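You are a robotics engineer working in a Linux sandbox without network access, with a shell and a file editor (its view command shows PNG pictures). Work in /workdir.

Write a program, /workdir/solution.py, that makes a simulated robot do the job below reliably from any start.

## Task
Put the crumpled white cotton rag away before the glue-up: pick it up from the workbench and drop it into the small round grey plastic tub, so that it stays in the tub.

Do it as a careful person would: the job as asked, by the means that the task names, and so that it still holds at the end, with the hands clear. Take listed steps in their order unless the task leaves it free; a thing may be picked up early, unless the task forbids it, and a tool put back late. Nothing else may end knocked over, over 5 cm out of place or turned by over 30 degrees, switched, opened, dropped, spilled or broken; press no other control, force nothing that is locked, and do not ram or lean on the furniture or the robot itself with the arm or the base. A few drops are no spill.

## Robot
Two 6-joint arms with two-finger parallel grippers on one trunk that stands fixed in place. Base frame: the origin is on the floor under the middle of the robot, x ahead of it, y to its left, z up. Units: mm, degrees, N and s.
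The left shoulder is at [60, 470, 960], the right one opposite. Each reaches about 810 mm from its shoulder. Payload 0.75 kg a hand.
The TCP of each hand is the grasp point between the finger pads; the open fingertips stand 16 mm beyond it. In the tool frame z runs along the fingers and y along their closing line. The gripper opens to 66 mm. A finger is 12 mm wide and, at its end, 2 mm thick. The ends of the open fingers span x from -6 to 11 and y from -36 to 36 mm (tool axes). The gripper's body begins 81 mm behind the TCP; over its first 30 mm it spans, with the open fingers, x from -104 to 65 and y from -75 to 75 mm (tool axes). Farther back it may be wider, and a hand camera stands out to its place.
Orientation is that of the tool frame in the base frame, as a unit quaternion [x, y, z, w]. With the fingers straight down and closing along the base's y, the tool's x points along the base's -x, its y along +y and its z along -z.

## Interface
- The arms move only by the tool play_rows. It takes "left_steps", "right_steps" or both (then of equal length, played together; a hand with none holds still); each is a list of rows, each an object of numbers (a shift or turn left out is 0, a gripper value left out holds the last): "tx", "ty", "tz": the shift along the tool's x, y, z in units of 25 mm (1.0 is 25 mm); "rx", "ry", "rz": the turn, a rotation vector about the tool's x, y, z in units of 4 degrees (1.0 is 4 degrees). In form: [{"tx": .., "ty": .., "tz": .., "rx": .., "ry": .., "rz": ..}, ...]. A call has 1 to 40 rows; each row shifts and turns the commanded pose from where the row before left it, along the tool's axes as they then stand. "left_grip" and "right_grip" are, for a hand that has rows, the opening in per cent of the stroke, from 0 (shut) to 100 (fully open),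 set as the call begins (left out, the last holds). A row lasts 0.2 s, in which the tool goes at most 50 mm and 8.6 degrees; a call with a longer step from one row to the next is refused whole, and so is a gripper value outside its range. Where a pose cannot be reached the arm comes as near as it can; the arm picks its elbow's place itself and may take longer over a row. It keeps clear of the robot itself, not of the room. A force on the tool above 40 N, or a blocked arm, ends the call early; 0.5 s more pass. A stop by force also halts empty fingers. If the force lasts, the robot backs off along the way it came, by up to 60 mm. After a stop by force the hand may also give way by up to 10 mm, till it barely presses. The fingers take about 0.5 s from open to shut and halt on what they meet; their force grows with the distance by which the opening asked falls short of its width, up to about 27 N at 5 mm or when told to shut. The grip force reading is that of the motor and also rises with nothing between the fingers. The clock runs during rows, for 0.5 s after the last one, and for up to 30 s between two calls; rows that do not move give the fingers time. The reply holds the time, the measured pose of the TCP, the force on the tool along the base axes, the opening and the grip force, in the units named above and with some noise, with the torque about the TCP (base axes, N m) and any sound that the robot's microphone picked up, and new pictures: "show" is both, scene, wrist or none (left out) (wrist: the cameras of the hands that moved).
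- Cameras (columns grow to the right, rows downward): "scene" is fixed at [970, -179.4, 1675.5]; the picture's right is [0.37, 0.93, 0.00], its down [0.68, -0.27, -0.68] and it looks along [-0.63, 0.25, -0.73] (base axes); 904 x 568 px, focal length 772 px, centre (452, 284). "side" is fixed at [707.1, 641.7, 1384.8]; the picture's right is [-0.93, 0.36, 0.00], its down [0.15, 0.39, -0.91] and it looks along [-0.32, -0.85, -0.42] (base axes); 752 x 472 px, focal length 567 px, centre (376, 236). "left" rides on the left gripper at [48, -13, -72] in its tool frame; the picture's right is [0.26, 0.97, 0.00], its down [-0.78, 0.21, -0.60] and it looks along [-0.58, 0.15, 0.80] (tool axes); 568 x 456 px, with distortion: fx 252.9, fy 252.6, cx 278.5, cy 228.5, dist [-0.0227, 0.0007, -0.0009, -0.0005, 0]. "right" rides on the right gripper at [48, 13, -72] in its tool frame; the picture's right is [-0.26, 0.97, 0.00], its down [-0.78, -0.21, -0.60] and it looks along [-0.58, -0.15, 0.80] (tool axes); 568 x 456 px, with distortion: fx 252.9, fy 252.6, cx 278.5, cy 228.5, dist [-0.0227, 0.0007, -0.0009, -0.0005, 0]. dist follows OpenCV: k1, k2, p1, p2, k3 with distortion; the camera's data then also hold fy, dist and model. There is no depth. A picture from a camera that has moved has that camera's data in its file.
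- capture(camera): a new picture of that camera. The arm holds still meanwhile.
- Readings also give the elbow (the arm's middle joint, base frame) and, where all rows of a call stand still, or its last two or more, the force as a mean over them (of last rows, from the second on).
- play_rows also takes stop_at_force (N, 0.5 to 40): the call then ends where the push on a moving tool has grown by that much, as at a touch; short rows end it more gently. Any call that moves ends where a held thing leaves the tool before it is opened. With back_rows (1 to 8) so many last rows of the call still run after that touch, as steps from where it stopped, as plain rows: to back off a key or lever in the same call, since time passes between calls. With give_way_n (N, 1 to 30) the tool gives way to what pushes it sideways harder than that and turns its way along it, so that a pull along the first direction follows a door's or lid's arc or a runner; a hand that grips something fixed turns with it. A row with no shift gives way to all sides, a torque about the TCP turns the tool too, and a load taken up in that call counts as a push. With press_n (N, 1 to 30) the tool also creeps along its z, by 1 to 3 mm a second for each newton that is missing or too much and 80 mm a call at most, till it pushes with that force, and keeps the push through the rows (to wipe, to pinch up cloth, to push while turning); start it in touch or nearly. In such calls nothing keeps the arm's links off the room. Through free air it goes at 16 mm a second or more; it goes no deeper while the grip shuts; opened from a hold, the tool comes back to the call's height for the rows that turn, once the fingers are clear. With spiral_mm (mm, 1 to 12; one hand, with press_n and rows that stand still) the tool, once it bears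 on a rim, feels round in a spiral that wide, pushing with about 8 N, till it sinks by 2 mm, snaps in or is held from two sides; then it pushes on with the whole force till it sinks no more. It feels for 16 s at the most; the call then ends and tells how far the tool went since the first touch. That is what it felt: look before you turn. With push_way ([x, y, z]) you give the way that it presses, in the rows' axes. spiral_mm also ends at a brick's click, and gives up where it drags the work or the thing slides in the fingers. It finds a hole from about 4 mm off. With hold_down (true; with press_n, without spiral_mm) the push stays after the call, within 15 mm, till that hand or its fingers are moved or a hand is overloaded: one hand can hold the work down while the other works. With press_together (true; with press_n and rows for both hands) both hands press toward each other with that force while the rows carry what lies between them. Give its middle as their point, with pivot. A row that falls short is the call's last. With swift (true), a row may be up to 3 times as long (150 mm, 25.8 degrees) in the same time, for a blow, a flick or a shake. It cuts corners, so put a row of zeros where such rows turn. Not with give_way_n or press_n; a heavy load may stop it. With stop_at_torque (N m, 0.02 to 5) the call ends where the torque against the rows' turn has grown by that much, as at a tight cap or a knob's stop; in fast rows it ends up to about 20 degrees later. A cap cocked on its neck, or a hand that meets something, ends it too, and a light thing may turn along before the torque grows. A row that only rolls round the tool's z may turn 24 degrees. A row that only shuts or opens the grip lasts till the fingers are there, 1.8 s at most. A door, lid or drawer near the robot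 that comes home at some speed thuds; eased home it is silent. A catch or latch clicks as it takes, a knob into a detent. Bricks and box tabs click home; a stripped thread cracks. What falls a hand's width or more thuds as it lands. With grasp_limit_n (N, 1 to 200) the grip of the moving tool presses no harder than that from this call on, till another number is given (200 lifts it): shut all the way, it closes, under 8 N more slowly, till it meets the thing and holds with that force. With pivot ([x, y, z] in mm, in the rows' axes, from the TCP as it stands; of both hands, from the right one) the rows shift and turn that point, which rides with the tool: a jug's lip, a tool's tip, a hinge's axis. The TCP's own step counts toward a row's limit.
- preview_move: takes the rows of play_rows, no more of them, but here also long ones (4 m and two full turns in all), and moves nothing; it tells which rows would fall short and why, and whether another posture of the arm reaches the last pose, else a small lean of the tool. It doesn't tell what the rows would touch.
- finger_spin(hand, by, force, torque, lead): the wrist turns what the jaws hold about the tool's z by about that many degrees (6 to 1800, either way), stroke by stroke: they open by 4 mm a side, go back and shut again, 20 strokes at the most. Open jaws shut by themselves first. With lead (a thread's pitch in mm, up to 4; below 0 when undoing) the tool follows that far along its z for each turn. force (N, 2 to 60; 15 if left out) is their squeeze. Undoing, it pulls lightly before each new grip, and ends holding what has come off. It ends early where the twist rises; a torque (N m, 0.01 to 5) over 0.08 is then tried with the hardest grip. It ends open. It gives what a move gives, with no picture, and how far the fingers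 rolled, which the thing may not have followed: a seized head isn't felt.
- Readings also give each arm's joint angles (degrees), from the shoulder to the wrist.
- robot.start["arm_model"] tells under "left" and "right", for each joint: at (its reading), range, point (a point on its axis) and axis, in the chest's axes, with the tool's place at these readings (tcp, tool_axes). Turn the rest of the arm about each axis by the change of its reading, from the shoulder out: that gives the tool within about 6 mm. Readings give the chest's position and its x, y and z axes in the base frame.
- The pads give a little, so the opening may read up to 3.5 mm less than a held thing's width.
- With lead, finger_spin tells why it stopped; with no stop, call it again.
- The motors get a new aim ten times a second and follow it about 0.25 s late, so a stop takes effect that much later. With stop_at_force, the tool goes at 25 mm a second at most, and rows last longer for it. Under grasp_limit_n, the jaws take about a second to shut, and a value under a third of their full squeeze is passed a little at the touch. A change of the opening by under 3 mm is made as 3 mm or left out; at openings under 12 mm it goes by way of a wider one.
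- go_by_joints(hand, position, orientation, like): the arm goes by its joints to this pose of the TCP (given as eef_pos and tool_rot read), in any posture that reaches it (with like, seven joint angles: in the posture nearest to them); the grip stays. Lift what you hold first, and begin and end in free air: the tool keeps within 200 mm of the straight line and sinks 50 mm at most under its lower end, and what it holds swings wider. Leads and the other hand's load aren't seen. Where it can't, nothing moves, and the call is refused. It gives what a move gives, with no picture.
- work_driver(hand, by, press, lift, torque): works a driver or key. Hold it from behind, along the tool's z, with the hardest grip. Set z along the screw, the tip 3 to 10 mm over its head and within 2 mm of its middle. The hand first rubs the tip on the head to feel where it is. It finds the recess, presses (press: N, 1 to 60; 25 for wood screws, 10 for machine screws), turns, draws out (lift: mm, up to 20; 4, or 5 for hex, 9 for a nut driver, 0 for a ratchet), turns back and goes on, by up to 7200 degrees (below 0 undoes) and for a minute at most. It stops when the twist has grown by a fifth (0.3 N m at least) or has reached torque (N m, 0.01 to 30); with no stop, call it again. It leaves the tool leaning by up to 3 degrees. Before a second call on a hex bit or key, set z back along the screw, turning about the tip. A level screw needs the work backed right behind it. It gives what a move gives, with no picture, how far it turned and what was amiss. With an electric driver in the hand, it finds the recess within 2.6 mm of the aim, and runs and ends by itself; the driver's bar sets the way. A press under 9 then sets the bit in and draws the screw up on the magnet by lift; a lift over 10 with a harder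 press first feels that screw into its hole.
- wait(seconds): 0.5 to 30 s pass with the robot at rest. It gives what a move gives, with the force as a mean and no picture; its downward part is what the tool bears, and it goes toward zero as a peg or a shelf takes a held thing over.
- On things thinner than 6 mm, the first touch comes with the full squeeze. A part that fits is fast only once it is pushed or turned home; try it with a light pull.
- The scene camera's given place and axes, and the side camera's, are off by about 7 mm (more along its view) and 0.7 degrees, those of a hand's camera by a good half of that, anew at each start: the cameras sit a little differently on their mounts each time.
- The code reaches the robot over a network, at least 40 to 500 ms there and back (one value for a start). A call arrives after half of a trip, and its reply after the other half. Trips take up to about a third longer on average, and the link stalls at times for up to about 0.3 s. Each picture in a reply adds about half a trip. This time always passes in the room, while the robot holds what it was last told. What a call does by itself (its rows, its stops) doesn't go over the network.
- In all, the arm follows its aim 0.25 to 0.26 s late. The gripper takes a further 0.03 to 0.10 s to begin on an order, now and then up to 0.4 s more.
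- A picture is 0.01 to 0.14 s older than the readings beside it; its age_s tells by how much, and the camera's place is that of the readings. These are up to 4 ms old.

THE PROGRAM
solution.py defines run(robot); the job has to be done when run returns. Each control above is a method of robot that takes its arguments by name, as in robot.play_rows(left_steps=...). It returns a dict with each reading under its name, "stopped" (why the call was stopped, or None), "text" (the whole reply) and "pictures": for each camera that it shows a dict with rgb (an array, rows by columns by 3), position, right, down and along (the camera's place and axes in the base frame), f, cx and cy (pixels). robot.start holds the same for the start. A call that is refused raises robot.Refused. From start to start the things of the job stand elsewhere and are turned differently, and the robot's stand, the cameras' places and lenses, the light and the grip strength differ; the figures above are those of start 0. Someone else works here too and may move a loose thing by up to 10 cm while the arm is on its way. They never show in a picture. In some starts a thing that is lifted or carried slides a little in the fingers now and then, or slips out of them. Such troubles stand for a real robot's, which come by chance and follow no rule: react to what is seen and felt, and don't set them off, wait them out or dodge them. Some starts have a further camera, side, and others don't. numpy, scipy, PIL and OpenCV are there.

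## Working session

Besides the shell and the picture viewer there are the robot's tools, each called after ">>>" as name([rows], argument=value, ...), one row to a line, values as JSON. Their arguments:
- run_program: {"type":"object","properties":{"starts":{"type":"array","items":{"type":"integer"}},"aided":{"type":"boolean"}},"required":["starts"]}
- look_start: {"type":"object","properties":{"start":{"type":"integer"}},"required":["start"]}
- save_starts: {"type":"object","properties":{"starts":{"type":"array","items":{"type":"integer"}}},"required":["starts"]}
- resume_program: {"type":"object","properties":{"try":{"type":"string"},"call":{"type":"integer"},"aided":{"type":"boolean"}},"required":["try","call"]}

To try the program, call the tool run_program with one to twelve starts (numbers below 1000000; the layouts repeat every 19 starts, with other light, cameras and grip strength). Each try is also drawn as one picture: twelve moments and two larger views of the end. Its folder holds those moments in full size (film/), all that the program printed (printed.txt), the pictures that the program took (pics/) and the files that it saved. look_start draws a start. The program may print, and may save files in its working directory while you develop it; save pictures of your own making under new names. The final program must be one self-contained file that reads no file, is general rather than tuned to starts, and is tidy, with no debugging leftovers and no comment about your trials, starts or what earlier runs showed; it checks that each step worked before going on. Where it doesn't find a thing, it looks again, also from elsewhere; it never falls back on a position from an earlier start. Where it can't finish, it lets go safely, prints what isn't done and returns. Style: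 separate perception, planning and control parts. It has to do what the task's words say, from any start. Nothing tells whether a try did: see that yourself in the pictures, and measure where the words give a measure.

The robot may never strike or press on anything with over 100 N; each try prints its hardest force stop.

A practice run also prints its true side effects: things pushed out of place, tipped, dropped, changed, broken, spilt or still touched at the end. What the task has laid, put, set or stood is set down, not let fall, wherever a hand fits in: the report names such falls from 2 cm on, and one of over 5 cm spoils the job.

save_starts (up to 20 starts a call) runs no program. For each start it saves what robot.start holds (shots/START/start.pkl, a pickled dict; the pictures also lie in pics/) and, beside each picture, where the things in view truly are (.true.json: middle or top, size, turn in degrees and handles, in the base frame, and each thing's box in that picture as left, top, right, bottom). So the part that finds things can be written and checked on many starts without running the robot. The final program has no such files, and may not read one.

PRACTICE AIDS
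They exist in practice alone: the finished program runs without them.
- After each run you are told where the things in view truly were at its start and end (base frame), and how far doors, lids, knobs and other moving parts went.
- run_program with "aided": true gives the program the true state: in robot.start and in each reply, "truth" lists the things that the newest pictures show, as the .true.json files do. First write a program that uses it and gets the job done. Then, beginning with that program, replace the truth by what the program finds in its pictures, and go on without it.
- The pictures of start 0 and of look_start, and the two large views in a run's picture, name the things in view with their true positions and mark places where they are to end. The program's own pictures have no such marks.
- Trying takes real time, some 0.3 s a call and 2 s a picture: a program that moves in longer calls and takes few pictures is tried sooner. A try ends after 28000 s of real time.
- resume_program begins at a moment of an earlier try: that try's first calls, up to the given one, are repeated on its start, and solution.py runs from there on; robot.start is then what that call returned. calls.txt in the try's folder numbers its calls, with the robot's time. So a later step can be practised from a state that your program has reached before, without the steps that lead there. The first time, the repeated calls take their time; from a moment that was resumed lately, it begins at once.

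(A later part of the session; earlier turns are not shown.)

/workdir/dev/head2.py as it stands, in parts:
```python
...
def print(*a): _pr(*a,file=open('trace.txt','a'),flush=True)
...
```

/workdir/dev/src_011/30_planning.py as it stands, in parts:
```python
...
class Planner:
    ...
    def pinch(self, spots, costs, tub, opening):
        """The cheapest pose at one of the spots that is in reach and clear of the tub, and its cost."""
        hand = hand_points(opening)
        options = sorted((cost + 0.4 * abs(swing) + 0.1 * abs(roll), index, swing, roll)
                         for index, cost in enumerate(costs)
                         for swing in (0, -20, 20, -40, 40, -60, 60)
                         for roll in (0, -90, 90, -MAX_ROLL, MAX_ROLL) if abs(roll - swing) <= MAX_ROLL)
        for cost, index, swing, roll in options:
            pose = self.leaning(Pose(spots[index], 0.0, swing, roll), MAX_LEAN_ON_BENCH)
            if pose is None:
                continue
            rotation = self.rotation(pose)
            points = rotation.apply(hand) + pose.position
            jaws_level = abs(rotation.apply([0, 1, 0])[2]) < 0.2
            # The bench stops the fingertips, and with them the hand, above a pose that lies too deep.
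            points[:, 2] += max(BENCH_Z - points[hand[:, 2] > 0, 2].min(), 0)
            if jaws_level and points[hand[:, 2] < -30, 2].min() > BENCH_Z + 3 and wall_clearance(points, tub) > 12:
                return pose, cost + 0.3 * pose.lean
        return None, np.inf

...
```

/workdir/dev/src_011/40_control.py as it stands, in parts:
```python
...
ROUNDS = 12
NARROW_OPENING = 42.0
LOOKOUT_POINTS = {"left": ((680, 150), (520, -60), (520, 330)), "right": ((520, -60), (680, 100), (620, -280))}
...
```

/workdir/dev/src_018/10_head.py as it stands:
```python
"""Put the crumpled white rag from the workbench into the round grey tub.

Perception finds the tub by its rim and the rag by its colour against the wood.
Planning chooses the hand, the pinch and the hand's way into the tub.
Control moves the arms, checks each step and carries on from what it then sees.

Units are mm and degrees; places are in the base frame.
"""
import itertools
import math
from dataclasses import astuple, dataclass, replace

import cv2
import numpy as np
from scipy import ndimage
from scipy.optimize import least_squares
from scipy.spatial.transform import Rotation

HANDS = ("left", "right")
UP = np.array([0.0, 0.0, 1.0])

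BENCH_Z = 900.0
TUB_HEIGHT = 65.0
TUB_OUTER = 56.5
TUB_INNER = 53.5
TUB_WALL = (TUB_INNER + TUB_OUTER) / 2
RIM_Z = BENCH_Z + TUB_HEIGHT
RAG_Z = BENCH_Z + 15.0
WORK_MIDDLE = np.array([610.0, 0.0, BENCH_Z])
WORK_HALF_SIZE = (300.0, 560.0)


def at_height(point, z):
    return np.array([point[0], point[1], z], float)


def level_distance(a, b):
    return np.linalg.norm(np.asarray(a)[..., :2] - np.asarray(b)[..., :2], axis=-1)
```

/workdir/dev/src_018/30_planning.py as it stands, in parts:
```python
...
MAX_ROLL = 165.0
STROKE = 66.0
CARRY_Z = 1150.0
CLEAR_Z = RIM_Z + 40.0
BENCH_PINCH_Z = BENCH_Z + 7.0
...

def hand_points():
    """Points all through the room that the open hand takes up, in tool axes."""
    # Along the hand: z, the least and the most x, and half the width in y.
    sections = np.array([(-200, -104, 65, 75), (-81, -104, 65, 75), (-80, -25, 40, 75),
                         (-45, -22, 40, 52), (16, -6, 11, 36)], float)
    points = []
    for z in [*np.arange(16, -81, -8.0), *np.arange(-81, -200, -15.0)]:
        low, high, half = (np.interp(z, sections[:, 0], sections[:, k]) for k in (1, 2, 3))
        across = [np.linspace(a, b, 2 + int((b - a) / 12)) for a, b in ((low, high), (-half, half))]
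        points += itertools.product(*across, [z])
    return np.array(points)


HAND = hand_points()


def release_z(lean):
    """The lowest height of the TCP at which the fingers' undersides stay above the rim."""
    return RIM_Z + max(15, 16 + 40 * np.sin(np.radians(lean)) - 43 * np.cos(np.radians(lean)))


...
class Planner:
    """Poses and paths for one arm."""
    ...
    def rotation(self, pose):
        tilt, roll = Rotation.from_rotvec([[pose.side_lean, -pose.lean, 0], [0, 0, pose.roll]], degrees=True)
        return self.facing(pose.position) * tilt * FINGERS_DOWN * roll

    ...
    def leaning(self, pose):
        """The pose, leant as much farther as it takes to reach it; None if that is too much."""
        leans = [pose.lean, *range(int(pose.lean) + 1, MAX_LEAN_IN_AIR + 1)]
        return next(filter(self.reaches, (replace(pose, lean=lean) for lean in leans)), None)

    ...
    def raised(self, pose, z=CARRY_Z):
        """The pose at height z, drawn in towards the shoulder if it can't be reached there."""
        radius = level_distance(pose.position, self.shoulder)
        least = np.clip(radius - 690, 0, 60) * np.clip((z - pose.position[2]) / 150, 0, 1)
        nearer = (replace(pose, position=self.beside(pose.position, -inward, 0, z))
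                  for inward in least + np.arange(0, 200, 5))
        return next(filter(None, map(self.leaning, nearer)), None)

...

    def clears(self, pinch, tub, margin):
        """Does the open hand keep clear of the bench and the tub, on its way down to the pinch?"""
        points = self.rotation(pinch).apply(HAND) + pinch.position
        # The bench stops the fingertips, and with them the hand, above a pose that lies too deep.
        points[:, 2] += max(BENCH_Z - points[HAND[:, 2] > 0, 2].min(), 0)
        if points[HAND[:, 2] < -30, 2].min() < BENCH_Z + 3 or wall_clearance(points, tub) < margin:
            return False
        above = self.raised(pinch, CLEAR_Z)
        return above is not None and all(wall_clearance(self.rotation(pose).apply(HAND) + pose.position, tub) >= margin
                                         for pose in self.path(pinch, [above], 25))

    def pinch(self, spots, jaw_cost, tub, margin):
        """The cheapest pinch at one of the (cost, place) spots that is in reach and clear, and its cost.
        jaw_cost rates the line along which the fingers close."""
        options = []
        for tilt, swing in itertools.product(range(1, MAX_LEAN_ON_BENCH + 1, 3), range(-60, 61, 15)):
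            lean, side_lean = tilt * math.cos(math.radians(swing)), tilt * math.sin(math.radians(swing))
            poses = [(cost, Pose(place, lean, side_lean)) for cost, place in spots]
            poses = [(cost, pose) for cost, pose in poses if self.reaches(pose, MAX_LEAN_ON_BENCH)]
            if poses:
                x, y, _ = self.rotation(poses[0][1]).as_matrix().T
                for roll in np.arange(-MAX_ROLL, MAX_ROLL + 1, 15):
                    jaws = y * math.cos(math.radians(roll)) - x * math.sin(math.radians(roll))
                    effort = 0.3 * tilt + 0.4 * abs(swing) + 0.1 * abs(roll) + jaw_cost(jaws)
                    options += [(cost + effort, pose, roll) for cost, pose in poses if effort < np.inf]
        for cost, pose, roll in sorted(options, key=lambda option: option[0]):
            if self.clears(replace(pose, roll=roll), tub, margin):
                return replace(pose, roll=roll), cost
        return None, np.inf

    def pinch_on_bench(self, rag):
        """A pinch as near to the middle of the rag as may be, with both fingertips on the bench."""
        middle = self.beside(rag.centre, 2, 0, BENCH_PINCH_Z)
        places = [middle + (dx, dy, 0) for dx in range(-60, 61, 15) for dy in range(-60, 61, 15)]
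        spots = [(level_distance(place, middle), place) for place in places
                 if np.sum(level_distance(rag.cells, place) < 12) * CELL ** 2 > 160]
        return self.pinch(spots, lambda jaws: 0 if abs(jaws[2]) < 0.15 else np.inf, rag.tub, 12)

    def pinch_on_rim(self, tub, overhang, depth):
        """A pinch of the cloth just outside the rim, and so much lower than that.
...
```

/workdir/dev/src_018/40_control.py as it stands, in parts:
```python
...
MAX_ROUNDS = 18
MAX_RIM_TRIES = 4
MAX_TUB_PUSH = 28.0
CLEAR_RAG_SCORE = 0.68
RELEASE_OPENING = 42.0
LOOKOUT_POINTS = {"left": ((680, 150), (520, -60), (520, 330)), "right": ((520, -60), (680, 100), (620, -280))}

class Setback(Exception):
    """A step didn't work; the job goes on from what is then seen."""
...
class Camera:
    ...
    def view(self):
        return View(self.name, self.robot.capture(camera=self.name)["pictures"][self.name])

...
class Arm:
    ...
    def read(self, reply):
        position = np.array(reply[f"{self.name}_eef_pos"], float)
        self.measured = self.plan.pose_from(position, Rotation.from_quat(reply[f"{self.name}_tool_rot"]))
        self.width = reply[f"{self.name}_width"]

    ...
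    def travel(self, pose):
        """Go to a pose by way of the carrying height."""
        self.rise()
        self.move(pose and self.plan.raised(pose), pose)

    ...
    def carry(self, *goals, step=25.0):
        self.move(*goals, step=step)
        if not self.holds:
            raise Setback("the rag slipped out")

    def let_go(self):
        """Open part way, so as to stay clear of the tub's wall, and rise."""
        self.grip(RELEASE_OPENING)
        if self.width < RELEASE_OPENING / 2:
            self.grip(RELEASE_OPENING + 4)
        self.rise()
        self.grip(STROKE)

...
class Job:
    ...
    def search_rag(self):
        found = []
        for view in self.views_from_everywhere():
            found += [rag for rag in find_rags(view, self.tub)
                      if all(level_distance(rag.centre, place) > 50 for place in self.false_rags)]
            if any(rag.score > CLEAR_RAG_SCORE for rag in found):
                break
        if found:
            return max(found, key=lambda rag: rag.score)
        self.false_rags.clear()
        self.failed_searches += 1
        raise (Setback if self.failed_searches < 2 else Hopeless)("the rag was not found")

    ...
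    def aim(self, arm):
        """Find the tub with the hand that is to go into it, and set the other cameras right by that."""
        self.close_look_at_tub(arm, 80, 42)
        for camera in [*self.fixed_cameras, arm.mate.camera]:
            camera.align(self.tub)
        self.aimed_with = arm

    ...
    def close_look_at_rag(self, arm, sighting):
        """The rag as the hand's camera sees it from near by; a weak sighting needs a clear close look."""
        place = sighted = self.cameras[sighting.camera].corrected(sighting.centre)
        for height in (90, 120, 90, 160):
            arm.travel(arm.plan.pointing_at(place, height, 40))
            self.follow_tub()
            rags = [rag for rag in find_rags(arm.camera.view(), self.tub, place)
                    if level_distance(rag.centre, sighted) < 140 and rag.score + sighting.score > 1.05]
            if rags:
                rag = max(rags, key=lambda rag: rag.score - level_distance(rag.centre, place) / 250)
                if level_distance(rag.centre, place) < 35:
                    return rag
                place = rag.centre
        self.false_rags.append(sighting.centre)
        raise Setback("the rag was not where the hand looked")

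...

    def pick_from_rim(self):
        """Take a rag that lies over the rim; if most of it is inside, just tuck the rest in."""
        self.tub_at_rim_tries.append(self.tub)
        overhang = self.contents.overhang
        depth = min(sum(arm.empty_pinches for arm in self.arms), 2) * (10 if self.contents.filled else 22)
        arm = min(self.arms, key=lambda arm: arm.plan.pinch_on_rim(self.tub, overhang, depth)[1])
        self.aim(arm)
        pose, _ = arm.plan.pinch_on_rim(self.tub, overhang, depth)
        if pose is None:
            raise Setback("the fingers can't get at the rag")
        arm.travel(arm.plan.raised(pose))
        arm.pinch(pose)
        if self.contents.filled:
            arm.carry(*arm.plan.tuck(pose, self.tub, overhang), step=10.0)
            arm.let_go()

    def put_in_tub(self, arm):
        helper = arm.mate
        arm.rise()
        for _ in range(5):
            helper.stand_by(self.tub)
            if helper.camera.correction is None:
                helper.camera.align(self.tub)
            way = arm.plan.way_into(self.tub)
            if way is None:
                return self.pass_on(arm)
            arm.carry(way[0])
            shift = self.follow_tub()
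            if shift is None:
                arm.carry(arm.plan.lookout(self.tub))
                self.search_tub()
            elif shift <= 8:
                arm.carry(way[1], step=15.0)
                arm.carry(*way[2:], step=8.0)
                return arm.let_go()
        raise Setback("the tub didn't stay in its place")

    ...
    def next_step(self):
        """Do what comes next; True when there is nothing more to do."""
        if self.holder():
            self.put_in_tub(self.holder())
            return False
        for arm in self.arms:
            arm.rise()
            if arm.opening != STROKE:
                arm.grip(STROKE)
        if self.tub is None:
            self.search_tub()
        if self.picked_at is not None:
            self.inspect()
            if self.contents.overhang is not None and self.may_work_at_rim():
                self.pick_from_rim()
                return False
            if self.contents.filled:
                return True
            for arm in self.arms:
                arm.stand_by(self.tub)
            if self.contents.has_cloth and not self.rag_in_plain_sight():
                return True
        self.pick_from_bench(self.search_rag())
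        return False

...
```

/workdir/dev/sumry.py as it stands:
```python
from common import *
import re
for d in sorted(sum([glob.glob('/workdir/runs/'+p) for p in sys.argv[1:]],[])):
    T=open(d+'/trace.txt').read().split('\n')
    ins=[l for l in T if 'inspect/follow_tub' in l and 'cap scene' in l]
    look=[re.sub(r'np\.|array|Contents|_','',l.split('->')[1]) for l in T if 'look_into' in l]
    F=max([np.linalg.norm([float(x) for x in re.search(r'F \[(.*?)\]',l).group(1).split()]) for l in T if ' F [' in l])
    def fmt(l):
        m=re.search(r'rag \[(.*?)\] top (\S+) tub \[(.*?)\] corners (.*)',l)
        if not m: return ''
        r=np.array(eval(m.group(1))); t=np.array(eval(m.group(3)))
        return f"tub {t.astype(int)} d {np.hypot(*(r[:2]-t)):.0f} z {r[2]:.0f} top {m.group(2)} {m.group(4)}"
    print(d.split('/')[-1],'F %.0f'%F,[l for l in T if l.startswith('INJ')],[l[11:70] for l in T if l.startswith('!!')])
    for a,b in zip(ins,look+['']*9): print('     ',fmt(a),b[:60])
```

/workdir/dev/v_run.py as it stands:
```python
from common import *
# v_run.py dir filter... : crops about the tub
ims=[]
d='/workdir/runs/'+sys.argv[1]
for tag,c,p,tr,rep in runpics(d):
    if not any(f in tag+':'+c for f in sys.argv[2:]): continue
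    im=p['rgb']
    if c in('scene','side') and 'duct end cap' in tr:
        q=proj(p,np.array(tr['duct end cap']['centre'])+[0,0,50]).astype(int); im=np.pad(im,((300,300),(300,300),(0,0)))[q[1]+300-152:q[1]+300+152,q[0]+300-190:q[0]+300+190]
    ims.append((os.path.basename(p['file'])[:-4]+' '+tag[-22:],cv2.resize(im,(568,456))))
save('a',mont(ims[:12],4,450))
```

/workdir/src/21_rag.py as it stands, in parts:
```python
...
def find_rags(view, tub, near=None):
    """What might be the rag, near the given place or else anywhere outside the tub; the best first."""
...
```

```bash
cd /workdir/dev; cat inj_offset.py; python3 sumry.py '014*' '018_start4[47]' '018_start5[268]' | cut -c1-230; diff src_015/30_planning.py ../src/30_planning.py | head -80
```

```text
def _inject(robot,rng):
    put=Job.put_in_tub; way=Planner.way_into; n=[0]
    a=np.radians(rng.choice([0,0,180,90,-90,45,-45])); m=rng.uniform(24,40)
    _t('INJECT offset',round(np.degrees(a)),round(m))
    def w(self,tub):
        r=way(self,tub)
        if r is None: return r
        r=[self.leaning(replace(p,position=self.beside(p.position,m*np.cos(a),m*np.sin(a),p.position[2]+12*(i>1)))) or p for i,p in enumerate(r)]
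        return r
    def p(self,arm):
        n[0]+=1
        if n[0]==1: Planner.way_into=w
        try: return put(self,arm)
        finally: Planner.way_into=way
    Job.put_in_tub=p
014_start124 F 31 ['INJECT offset 90 29'] []
      tub [531 -47] d 20 z 929 top 981.0 [(32, 905), (33, 905), (44, 909), (47, 931)]  (filled=True, overhang=None)
014_start133 F 27 ['INJECT offset -90 39'] []
      tub [ 464 -127] d 37 z 953 top 984.0 [(51, 911), (75, 945), (84, 936), (33, 931)]  (filled=False, overhang=([-0.57357644, -0.81915204,  0.    
      tub [ 464 -127] d 17 z 930 top 981.0 [(33, 905), (53, 945), (20, 932), (48, 907)]  (filled=True, overhang=None)
014_start134 F 31 ['INJECT offset 0 30'] []
      tub [513 -15] d 12 z 923 top 959.0 [(48, 905), (31, 925), (36, 914), (22, 905)]  (filled=True, overhang=None)
014_start135 F 30 ['INJECT offset 0 39'] []
      tub [ 450 -104] d 59 z 941 top 982.0 [(97, 905), (45, 956), (25, 940), (82, 934)]  (filled=False, overhang=([ 0.17364818, -0.98480775,  0.    
      tub [446 -98] d 6 z 925 top 961.0 [(47, 905), (28, 936), (23, 949), (47, 905)]  (filled=True, overhang=None)
014_start136 F 29 ['INJECT offset 180 29'] []
      tub [515 -73] d 4 z 916 top 946.0 [(36, 905), (52, 913), (53, 923), (49, 910)]  (filled=True, overhang=None)
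014_start137 F 26 ['INJECT offset 90 34'] []
      tub [ 425 -146] d 11 z 930 top 970.0 [(50, 910), (30, 906), (43, 907), (47, 906)]  (filled=True, overhang=None)
014_start138 F 30 ['INJECT offset 45 36'] []
      tub [ 503 -101] d 62 z 946 top 978.0 [(100, 901), (44, 931), (33, 912), (65, 954)]  (filled=False, overhang=([0.96592583, 0.25881905, 0.       
      tub [489 -83] d 10 z 922 top 944.0 [(52, 943), (41, 909), (50, 932), (52, 942)]  (filled=True, overhang=None)
014_start142 F 35 ['INJECT offset 0 32'] []
      tub [509  -6] d 19 z 926 top 963.0 [(44, 905), (38, 909), (28, 907), (39, 910)]  (filled=True, overhang=None)
018_start44 F 35 ['INJECT force'] ['stopped in row 14 (left hand): the force on the tool passed', 'the fingers came up empty', "the fingers can't get at the rag", 'the fingers came up empty', "the fingers can't get at the rag"]
      tub [583 -62] d 164 z 910 top 938.0 [(215, 901), (102, 901), (85, 903), (178, 901)]  (folds=float64(0.0), overhang=None)
      tub [583 -62] d 29 z 952 top 989.0 [(82, 921), (29, 905), (52, 913), (36, 948)]  (folds=float64(0.16375404530744336), overhang=([ 0.96592583
      tub [583 -62] d 25 z 951 top 988.0 [(71, 923), (33, 905), (52, 912), (42, 949)]  (folds=float64(0.2174757281553398), overhang=([0.98480775, 
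      tub [583 -62] d 25 z 951 top 988.0 [(71, 923), (33, 905), (52, 912), (42, 949)]  (folds=float64(0.2051779935275081), overhang=([1., 0., 0.])
      tub [569 -51] d 30 z 946 top 981.0 [(66, 927), (32, 905), (51, 914), (52, 963)]  (folds=float64(0.18576051779935276), overhang=([ 0.9961947 
      tub [569 -51] d 30 z 946 top 981.0 [(66, 927), (32, 905), (51, 914), (52, 963)]  (folds=float64(0.19546925566343043), overhang=([ 0.9961947 
018_start47 F 34 ['INJECT drop_rim'] ['the rag slipped out']
      tub [508  -5] d 47 z 952 top 974.0 [(47, 932), (46, 928), (51, 962), (72, 919)]  (folds=float64(0.10485436893203884), overhang=([-0.5      ,
018_start52 F 30 ['INJECT drop_rim'] ['the rag slipped out']
      tub [397 -52] d 55 z 942 top 977.0 [(123, 905), (43, 942), (13, 905), (70, 919)]  (folds=float64(0.14433656957928803), overhang=([0.5      , 
      tub [501  58] d 20 z 933 top 976.0 [(25, 911), (22, 906), (40, 905), (43, 906)]  (folds=float64(0.3093851132686084), overhang=None)
018_start56 F 32 ['INJECT drop_rim'] ['the rag slipped out', 'the fingers came up empty', 'the fingers came up empty', 'the fingers came up empty']
      tub [487  39] d 49 z 948 top 973.0 [(77, 938), (49, 939), (40, 932), (99, 924)]  (folds=float64(0.07572815533980583), overhang=([0.5      , 
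      tub [487  39] d 24 z 937 top 974.0 [(58, 914), (45, 905), (53, 942), (25, 935)]  (folds=float64(0.23300970873786409), overhang=([0.17364818,
      tub [487  39] d 24 z 937 top 974.0 [(58, 914), (45, 905), (53, 942), (25, 935)]  (folds=float64(0.2336569579288026), overhang=([0.25881905, 
      tub [487  39] d 24 z 937 top 974.0 [(58, 914), (45, 905), (53, 942), (25, 935)]  (folds=float64(0.23495145631067962), overhang=([0.17364818,
      tub [487  39] d 24 z 937 top 974.0 [(58, 914), (45, 905), (53, 942), (25, 935)]  (folds=float64(0.23689320388349513), overhang=([0.25881905,
018_start58 F 31 ['INJECT drop_rim'] ['the rag slipped out', 'the fingers came up empty', 'the fingers came up empty']
      tub [513 -15] d 49 z 949 top 975.0 [(79, 934), (42, 937), (44, 954), (78, 927)]  (folds=float64(0.09061488673139159), overhang=([0.34202014,
      tub [513 -15] d 50 z 949 top 975.0 [(77, 929), (42, 939), (40, 952), (73, 928)]  (folds=float64(0.08802588996763754), overhang=([0.34202014,
      tub [502 -23] d 5 z 924 top 958.0 [(48, 905), (49, 913), (44, 943), (39, 912)]  (folds=float64(0.09061488673139159), overhang=([0.34202014,
7a8
> TCP_TO_TIPS = 16.0
16a18
> ARM_GAP = 170.0
18,20c20,22
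< # The hanging rag is about as wide as the tub, and lies outward of the leaning fingers. Brushing it
< # along the rim on the way down folds its flaps in: (outward, sideways, above the release).
< WAY_IN = ((-35, 0, 80), (-35, 0, 30), (-30, 25, 20), (-25, -25, 12), (-15, 0, 5), (10, 0, 0))
---
> # The hanging rag is about as wide as the tub. Brushing it along the rim on the way down folds its
> # flaps in. The fingertips' places from the tub's middle: (outward, sideways, above the release).
> WAY_IN = ((-28, 0, 80), (-28, 0, 30), (-23, 25, 20), (-18, -25, 12), (-8, 0, 5), (17, 0, 0))
137c139,140
<         nearer = (replace(pose, position=self.beside(pose.position, -inward, 0, z)) for inward in least + np.arange(0, 200, 5))
---
>         nearer = (replace(pose, position=self.beside(pose.position, -inward, 0, z))
>                   for inward in least + np.arange(0, 200, 5))
139a143,155
>     def way_up(self, pose):
>         """Poses straight up until clear of the tub, and on to the carrying height; none if high enough."""
>         heights = [z for z, below in ((CLEAR_Z, CLEAR_Z), (CARRY_Z, RIM_Z + 130)) if pose.position[2] < below]
>         return [self.raised(pose, z) for z in heights]
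> 
>     def aside(self):
>         """Straight ahead of the shoulder, out of the other arm's way."""
>         return Pose(at_height(self.shoulder + (280, 0, 0), CARRY_Z))
> 
>     def footprint(self, poses):
>         """Points along the arm at these poses, as seen from above."""
>         return np.vstack([np.linspace(self.shoulder, pose.position, 20) for pose in poses])
> 
143c159,161
<             way = [Pose(self.beside(tub, outward, sideways, release_z(lean) + up), lean) for outward, sideways, up in WAY_IN]
---
>             tips = TCP_TO_TIPS * np.sin(np.radians(lean))
>             way = [Pose(self.beside(tub, outward - tips, sideways, release_z(lean) + up), lean)
>                    for outward, sideways, up in WAY_IN]
186,187c204,206
<     def pinch_on_rim(self, tub, overhang):
<         """A pinch of the cloth just outside the rim. The fingers close along the rim, so as not to take the wall."""
---
>     def pinch_on_rim(self, tub, overhang, depth):
>         """A pinch of the cloth just outside the rim, and so much lower than that.
>         The fingers close along the rim, so as not to take the wall."""
192,193c211,212
<         spots = [(2 * gap + 2 * height, at_height(tub + (TUB_OUTER + gap) * overhang, RIM_Z + height))
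<                  for gap in (5, 10, 15, 20) for height in (-6, 0, 6, 12, 18)]
---
>         spots = [(2 * gap + 2 * height, at_height(tub + (TUB_OUTER + gap) * overhang, RIM_Z + height - depth))
>                  for gap in np.arange(5, 21 + depth / 2, 5) for height in (-6, 0, 6, 12, 18)]
```

```bash
cd /workdir/dev; grep -n "" ../runs/018_start47/trace.txt | sed -n '/look_into/,$p' | cut -c1-215 | grep -v "find_tub" | head -60; python3 v_run.py 018_start47 put_in_tub/follow_tub inspect/close pick_from_rim/aim/close
```

```text
41:       look_into right -> Contents(folds=np.float64(0.10485436893203884), overhang=array([-0.5      ,  0.8660254,  0.       ]))
42:r 25 pick_from_rim/aim/close_look_at_tub/stand_by t 51.8 cmd [ 345. -166. 1130.] err [ 6.  4. -8.] ang [0, 0, 0] st 557 F [14. 16.  9.] w 66.1  
43:l 12 pick_from_rim/aim/close_look_at_tub t 54.8 cmd [ 452.   55. 1045.] err [-1. -1. -2.] ang [42, 0, 0] st 496 F [ 7. -8.  6.] w 65.5  
44:   cap left pick_from_rim/aim/close_look_at_tub TRUE rag [525.0, 39.0, 952.0] top 974.0 tub [508.0, -5.0] corners [(47, 932), (46, 928), (51, 962), (72, 919)]
46:   cap scene pick_from_rim/aim TRUE rag [525.0, 39.0, 952.0] top 974.0 tub [508.0, -5.0] corners [(47, 932), (46, 928), (51, 962), (72, 919)]
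48:   cap side pick_from_rim/aim TRUE rag [525.0, 39.0, 952.0] top 974.0 tub [508.0, -5.0] corners [(47, 932), (46, 928), (51, 962), (72, 919)]
50:   cap right pick_from_rim/aim TRUE rag [525.0, 39.0, 952.0] top 974.0 tub [508.0, -5.0] corners [(47, 932), (46, 928), (51, 962), (72, 919)]
52:l 7 pick_from_rim/rise t 59.2 cmd [ 452.   55. 1150.] err [-3.  2.  0.] ang [42, 0, 0] st 553 F [-16.  16. -14.] w 65.5  
53:l 4 pick_from_rim t 60.6 cmd [ 472.   42. 1150.] err [-2.  2.  1.] ang [41, 0, 15] st 575 F [-20.  18. -15.] w 65.5  
54:l 1 pick_from_rim/pinch t 61.4 cmd [ 472.   42. 1150.] err [-2.  2.  1.] ang [41, 0, 15] st 575 F [-20.  18. -15.] w 65.5  
55:l 10 pick_from_rim/pinch t 64.0 cmd [ 472.   42. 1005.] err [-2.  1.  3.] ang [20, 0, 15] st 575 F [-12.  12.  -3.] w 65.5  
56:l 5 pick_from_rim/pinch t 65.7 cmd [472.  42. 959.] err [-0.  0.  4.] ang [16, 0, 15] st 572 F [-12.  11.  -2.] w 65.5  
57:l 2 pick_from_rim/pinch/grip t 71.5 cmd [472.  42. 959.] err [-1.  1.  0.] ang [16, 0, 15] st 572 F [-4.  6.  1.] w 6.3  
58:l 4 pick_from_rim/pinch t 72.9 cmd [ 472.   42. 1005.] err [ -1.   1. -27.] ang [20, 0, 15] st 575 F [ 1. -2. -7.] w 6.3  
59:l 10 p/put_in_tub/rise t 75.5 cmd [ 472.   42. 1150.] err [  3.  -2. -29.] ang [41, 0, 15] st 575 F [ 1. -1. -8.] w 6.3  
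60:l 3 p/put_in_tub t 76.8 cmd [ 480.   12. 1150.] err [ 2.  2. -6.] ang [48, 0, 0] st 573 F [ 12. -12.  10.] w 6.3  
61:   cap right p/put_in_tub/follow_tub TRUE rag [487.0, 12.0, 1082.0] top 1178.0 tub [485.0, -20.0] corners [(19, 972), (43, 1114), (28, 1178), (24, 1067)]
63:r 2 p/put_in_tub/stand_by t 78.6 cmd [ 329. -197. 1130.] err [ 3.  3. -6.] ang [0, 0, 0] st 533 F [12. 13. 11.] w 66.1  
64:   cap right p/put_in_tub TRUE rag [487.0, 12.0, 1081.0] top 1177.0 tub [485.0, -20.0] corners [(19, 972), (43, 1113), (28, 1177), (24, 1066)]
66:l 1 p/put_in_tub t 80.0 cmd [ 466.   -5. 1150.] err [ 1.  1. -5.] ang [49, 0, 0] st 572 F [ 11. -12.  11.] w 6.3  
67:   cap right p/put_in_tub/follow_tub TRUE rag [477.0, -2.0, 1083.0] top 1179.0 tub [484.0, -23.0] corners [(17, 974), (51, 1111), (15, 1179), (35, 1064)]
69:   cap side p/put_in_tub/follow_tub TRUE rag [477.0, -2.0, 1083.0] top 1179.0 tub [484.0, -23.0] corners [(18, 974), (52, 1111), (15, 1179), (35, 1064)]
71:l 8 p/put_in_tub t 83.4 cmd [ 341.  141. 1130.] err [  5.  -5. -12.] ang [0, 0, 0] st 569 F [ 18. -20.  12.] w 6.3  
72:   cap scene p/put_in_tub/search_tub/views_from_everywhere TRUE rag [352.0, 137.0, 1052.0] top 1130.0 tub [412.0, 46.0] corners [(85, 951), (144, 1077), (77, 1130), (179, 1029)]
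74:r 4 p/put_in_tub/stand_by t 85.4 cmd [ 284. -136. 1130.] err [-0. -3.  3.] ang [0, 0, 0] st 547 F [-10. -14. -13.] w 66.1  
75:   cap right p/put_in_tub TRUE rag [355.0, 134.0, 1049.0] top 1129.0 tub [412.0, 46.0] corners [(112, 945), (145, 1080), (75, 1127), (110, 1006)]
77:l 5 p/put_in_tub t 87.7 cmd [ 389.   83. 1150.] err [  3.  -2. -13.] ang [32, 0, 0] st 539 F [ 17. -18.  12.] w 6.3  
78:   cap right p/put_in_tub/follow_tub TRUE rag [412.0, 69.0, 1072.0] top 1163.0 tub [412.0, 46.0] corners [(17, 972), (60, 1096), (18, 1163), (80, 1029)]
80:l 7 p/put_in_tub t 90.3 cmd [ 389.   83. 1060.] err [  2.  -1. -12.] ang [32, 0, 0] st 484 F [ 14. -15.   6.] w 6.3  
81:l 26 p/put_in_tub t 96.2 cmd [418.  49. 980.] err [-3.  2.  1.] ang [32, 0, 0] st 485 F [-13.  15.  -5.] w 6.3  
82:l 2 p/put_in_tub/let_go/grip t 97.4 cmd [418.  49. 980.] err [-3.  2.  1.] ang [32, 0, 0] st 485 F [-11.  11.  -2.] w 42.3  
83:l 12 p/put_in_tub/let_go/rise t 100.4 cmd [ 418.   49. 1150.] err [-1.  2.  0.] ang [32, 0, 0] st 574 F [-16.  20. -16.] w 42.3  
84:l 2 p/put_in_tub/let_go/grip t 102.0 cmd [ 418.   49. 1150.] err [-1.  2.  1.] ang [32, 0, 0] st 574 F [-6.  9. -5.] w 66.1  
85:   cap right inspect/follow_tub TRUE rag [420.0, 45.0, 922.0] top 964.0 tub [412.0, 46.0] corners [(20, 906), (38, 906), (53, 964), (28, 915)]
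87:l 24 inspect/close_look_at_tub t 108.1 cmd [ 382.   91. 1130.] err [ 2. -2. -6.] ang [16, 0, -165] st 571 F [ 12. -15.  12.] w 66.1  
88:   cap left inspect/close_look_at_tub TRUE rag [420.0, 45.0, 922.0] top 964.0 tub [412.0, 46.0] corners [(20, 906), (38, 906), (53, 964), (28, 915)]
90:       look_into left -> Contents(folds=np.float64(0.27637540453074433), overhang=None)
91:l 17 withdraw t 113.0 cmd [ 305.  180. 1152.] err [ 4. -4. -8.] ang [-1, 0, -50] st 547 F [ 14. -16.  12.] w 66.1  
92:r 9 withdraw t 115.4 cmd [ 271. -102. 1151.] err [-0. -3.  3.] ang [-1, 0, 60] st 579 F [-10. -19. -16.] w 66.1  
```

View /workdir/dev/a.png

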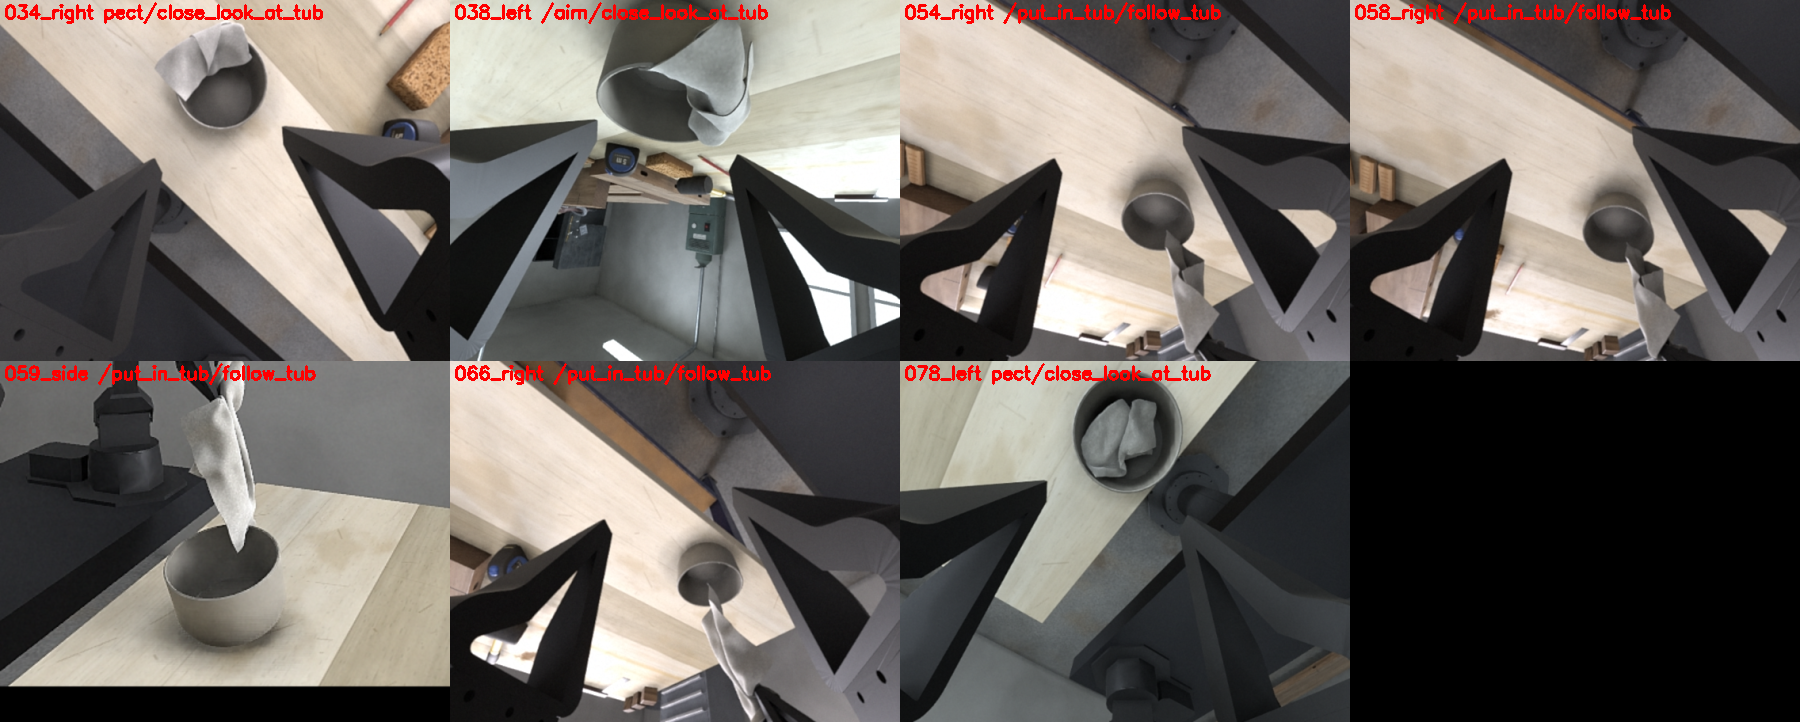

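```bash
cd /workdir; python3 - <<'E'
p='src/30_planning.py'; s=open(p).read()
def rep(a,b):
    global s
    assert s.count(a)==1,a
    s=s.replace(a,b)
rep("STROKE = 66.0\n","STROKE = 66.0\nNARROW_OPENING = 42.0\n")
rep("(-8, 0, 5), (17, 0, 0))","(-8, 0, 5), (20, 0, 0), (6, 0, 0))")
rep('''def hand_points():
    """Points all through the room that the open hand takes up, in tool axes."""''','''@functools.cache
def hand_points(opening):
    """Points all through the room that the hand takes up, in tool axes."""''')
rep("(-45, -22, 40, 52), (16, -6, 11, 36)], float)","(-45, -22, 40, opening / 2 + 19), (16, -6, 11, opening / 2 + 3)], float)")
rep('''HAND = hand_points()


''','')
rep('''    def clears(self, pinch, tub, margin):
        """Does the open hand keep clear of the bench and the tub, on its way down to the pinch?"""
        points = self.rotation(pinch).apply(HAND) + pinch.position''','''    def clears(self, pinch, hand, tub, margin):
        """Do the hand's points keep clear of the bench and the tub, on their way down to the pinch?"""
        points = self.rotation(pinch).apply(hand) + pinch.position''')
s=s.replace("HAND[:, 2]","hand[:, 2]").replace("apply(HAND)","apply(hand)")
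rep("def pinch(self, spots, jaw_cost, tub, margin):","def pinch(self, spots, jaw_cost, opening, tub, margin):")
rep("self.clears(replace(pose, roll=roll), tub, margin)","self.clears(replace(pose, roll=roll), hand_points(opening), tub, margin)")
rep("else np.inf, rag.tub, 12)","else np.inf, STROKE, rag.tub, 12)")
i=s.index("    def pinch_on_rim(")
s=s[:i]+'''    def pinch_at_rim(self, tub, overhang, inside, depth):
        """A pinch of the cloth that runs over the rim, just inside or outside the wall, and so much lower
        than usual. The fingers close along the rim, so as not to take the wall."""
        def jaw_cost(jaws):
            across, slope = abs(jaws @ overhang), abs(jaws[2])
            return 60 * across + 40 * slope if across < 0.3 and slope < 0.65 else np.inf

        if inside:
            radii, lowest, opening, margin = TUB_INNER - np.arange(20, 45, 6), RIM_Z - depth - 16, NARROW_OPENING, 5
        else:
            radii, lowest, opening, margin = TUB_OUTER + np.arange(5, 26, 5), RIM_Z - depth - 6, STROKE, 1.5
        spots = [(2 * abs(radius - TUB_WALL) + 2 * height, at_height(tub + radius * overhang, lowest + height))
                 for radius in radii for height in np.arange(0, depth + 25, 6)]
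        return self.pinch(spots, jaw_cost, opening, tub, margin)

    def tuck(self, pinch, tub, overhang):
        """Poses that draw pinched cloth in over the rim and lower it into the tub. They keep low and
        over the tub, so that a corner caught on the rim can't drag the tub away."""
        lowest = release_z(pinch.lean) + 3
        places = [at_height(tub + out * overhang, z)
                  for out, z in ((25, RIM_Z + 105), (-20, RIM_Z + 95), (-25, lowest + 25), (-3, lowest))]
        return [self.leaning(replace(pinch, position=place)) for place in places]
'''
open(p,'w').write(s)

p='src/10_head.py'; s=open(p).read()
rep("import itertools\n","import functools\nimport itertools\n")
open(p,'w').write(s)

p='src/40_control.py'; s=open(p).read()
rep("RELEASE_OPENING = 42.0\n","")
s=s.replace("RELEASE_OPENING","NARROW_OPENING")
rep("MAX_RIM_TRIES = 4","MAX_RIM_TRIES = 5")
rep("CLEAR_RAG_SCORE = 0.68\n","LEAST_RAG_SCORE = 0.45\nCLEAR_RAG_SCORE = 0.68\n")
rep('''            found += [rag for rag in find_rags(view, self.tub)
                      if all(level_distance''','''            found += [rag for rag in find_rags(view, self.tub) if rag.score > LEAST_RAG_SCORE
                      and all(level_distance''')
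rep('''        """The rag as the hand's camera sees it from near by; a weak sighting needs a clear close look."""''','''        """The rag as the hand's camera sees it from near by. A doubtful sighting is looked at
        from a safer height, and needs a clearer view."""''')
rep("for height in (90, 120, 90, 160):","for height in (90, 120, 90, 160) if sighting.score > CLEAR_RAG_SCORE else (200, 160, 200):")
i=s.index("    def pick_from_rim("); j=s.index("    def put_in_tub(")
s=s[:i]+'''    def tuck_in(self):
        """Take the cloth that lies over the rim and lower it into the tub. The first pinch is on the side
        of the wall where most of the rag is; after a miss, the next is on the other side."""
        self.tub_at_rim_tries.append(self.tub)
        overhang = self.contents.overhang
        misses = sum(arm.empty_pinches for arm in self.arms)
        inside = self.contents.filled != (misses % 2 == 1)
        depth = 14 * min(misses // 2, 2)
        arm = min(self.arms, key=lambda arm: arm.plan.pinch_at_rim(self.tub, overhang, inside, depth)[1])
        self.aim(arm)
        pose, _ = arm.plan.pinch_at_rim(self.tub, overhang, inside, depth)
        if pose is None:
            arm.empty_pinches += 1
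            raise Setback("the fingers can't get at the rag")
        arm.opening = NARROW_OPENING if inside else STROKE
        arm.travel(arm.plan.raised(pose))
        arm.pinch(pose)
        arm.carry(*arm.plan.tuck(pose, self.tub, overhang), step=10.0)
        arm.let_go()

'''+s[j:]
rep("self.pick_from_rim()","self.tuck_in()")
open(p,'w').write(s)
E
cd dev; cat > t_plan2.py <<'E'
from common import *
import time
exec(''.join(open(f).read() for f in sorted(glob.glob('/workdir/src/[123]*.py'))))
for tub in ([583,-62],[500,-116],[397,-52],[487,39]):
    tub=at_height(tub,RIM_Z)
    for a in range(0,360,60):
        o=np.array([np.cos(np.radians(a)),np.sin(np.radians(a)),0]); out=[]
        for inside,depth in ((1,0),(1,14),(0,0),(0,14)):
            t0=time.time(); r=[Planner(h).pinch_at_rim(tub,o,inside,depth) for h in HANDS]; k=int(np.argmin([x[1] for x in r])); p=r[k][0]
            out.append('%s r%2.0f z%3.0f %3.0f %3.0f %4.0f %.1fs%s'%('LR'[k],level_distance(p.position,tub),p.position[2]-RIM_Z,p.lean,p.side_lean,p.roll,time.time()-t0,'!' if None in Planner(HANDS[k]).tuck(p,tub,o) else ' ') if p else 'None %.1fs'%(time.time()-t0))
        print(tub[:2],'%3d'%a,' | '.join(out))
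E
python3 t_plan2.py
```

```text
[583. -62.]   0 R r22 z-10  40 -23 -150 0.1s  | R r22 z-12  40 -23 -150 0.3s  | R r62 z 18  50 -29   30 0.1s  | R r62 z 16  50 -13 -150 0.2s 
[583. -62.]  60 R r15 z-16  39  10  165 0.1s  | R r22 z-12  42  11  165 0.3s  | R r61 z 12  58   0  -15 0.1s  | R r61 z 10  53  14  165 0.1s 
[583. -62.] 120 L r22 z  8  53 -14 -165 0.3s! | L r16 z  6  53 -14 -165 0.5s! | L r72 z -6  39 -10   15 0.1s! | L r72 z-20  39 -10   15 0.1s!
[583. -62.] 180 R r34 z  8  30  -8 -150 0.4s  | R r28 z  6  30  -8 -150 0.9s  | R r66 z -6  21   6   45 0.1s  | R r66 z-20  19   0   45 0.1s 
[583. -62.] 240 R r33 z  8  28   0  165 0.4s  | R r27 z  6  30   8  165 0.8s  | R r71 z -6  19   0  -30 0.1s  | R r71 z-20  16   0  -30 0.1s 
[583. -62.] 300 R r21 z  8  36 -10   90 0.2s  | R r16 z  6  36 -10   90 0.3s  | R r66 z -6  33   9  -90 0.0s  | R r72 z-20  34   0  -90 0.1s 
[ 500. -116.]   0 R r28 z-16  13  -3   45 0.1s  | R r28 z-30  16  -9   45 0.1s  | R r62 z  0  22 -12 -150 0.1s  | R r72 z-14  27 -15 -150 0.2s 
[ 500. -116.]  60 R r27 z-16  15   4  -15 0.1s  | R r21 z-30  13   3  -15 0.1s  | R r72 z -6  27   7  165 0.1s  | R r72 z -8  33   9  165 0.3s 
[ 500. -116.] 120 R r22 z-16   9   5  -75 0.3s  | R r16 z-30   7   2  -90 0.5s  | L r72 z -6  34   0    0 0.1s  | L r72 z-20  34   0    0 0.1s 
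[ 500. -116.] 180 R r22 z-10   4   0 -135 0.2s  | R r16 z-24   4   0 -135 0.4s  | R r66 z -6  10   0   45 0.1s  | R r72 z-20   1   0   45 0.1s 
[ 500. -116.] 240 R r 9 z-16   4   0  -15 0.3s  | R r 9 z-30   4   0  150 0.5s  | R r71 z -6   1   0  -30 0.1s  | R r71 z-20   1   0  -30 0.1s 
[ 500. -116.] 300 R r21 z-16   7  -2  105 0.1s  | R r10 z-30   7   0  105 0.3s  | R r72 z -6   7   0  -90 0.1s  | R r72 z-20   4   0  -90 0.1s 
[397. -52.]   0 R r22 z-16   4   0   45 0.2s  | R r22 z-30   7  -7   45 0.5s  | R r72 z -6  13   0 -135 0.1s  | R r76 z-20  13   0 -135 0.3s 
[397. -52.]  60 R r27 z-16  13   0  -15 0.4s  | R r27 z-30  19   0  -15 0.8s  | L r72 z -6  16   0   75 0.1s  | L r72 z-20  16   0   75 0.4s 
[397. -52.] 120 R r22 z-16   1   0  -60 0.4s  | R r16 z-30   4   0  -75 0.8s  | L r72 z -6   4   0    0 0.1s  | L r72 z-20   4   0    0 0.1s 
[397. -52.] 180 R r22 z-10   1   0 -120 0.5s  | R r16 z-24   1   0 -120 1.2s  | R r72 z -6   1   0   60 0.1s  | R r72 z-20   1   0   60 0.1s 
[397. -52.] 240 R r21 z-16   1   0  165 0.2s  | R r21 z-18   1   0  165 0.7s  | R r71 z -6   1   0  -15 0.1s  | R r71 z-20   1   0  -15 0.2s 
[397. -52.] 300 L r21 z-16  28   0    0 0.1s  | L r27 z-12  31   0    0 0.3s  | R r66 z -6   1   0  -75 0.1s  | R r72 z-20   1   0  -75 0.2s 
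[487.  39.]   0 L r28 z-10  24   6  -45 0.2s  | L r22 z-30  22  22  135 0.4s  | L r66 z -6  37   0  135 0.1s  | L r66 z -8  37   0  135 0.2s 
[487.  39.]  60 R r15 z-16  39  10  165 0.3s  | R r22 z-12  42  11  165 0.8s  | L r72 z -6  16   0   75 0.1s  | L r72 z-20  16   0   75 0.1s 
[487.  39.] 120 L r34 z  8  13   0 -165 0.4s  | L r28 z  0  13   0 -165 0.9s  | L r66 z -6  10   0   15 0.1s  | L r72 z-20   1   0   15 0.1s 
[487.  39.] 180 L r34 z  8  19   0  135 0.6s  | L r34 z  6  18   5  135 1.2s  | L r72 z -6   7   0  -45 0.1s  | L r72 z-20   7   0  -45 0.1s 
[487.  39.] 240 L r27 z -4  22 -12   75 0.4s  | L r21 z -6  22   0   75 1.0s  | R r71 z -6  16   0  -15 0.1s  | R r71 z-20  16   0  -15 0.1s 
[487.  39.] 300 L r27 z-16  25   0   15 0.2s  | L r27 z-18  27  -7   15 0.4s  | R r72 z -6  31   0  -75 0.1s  | R r72 z-20  28   0  -75 0.3s 
```

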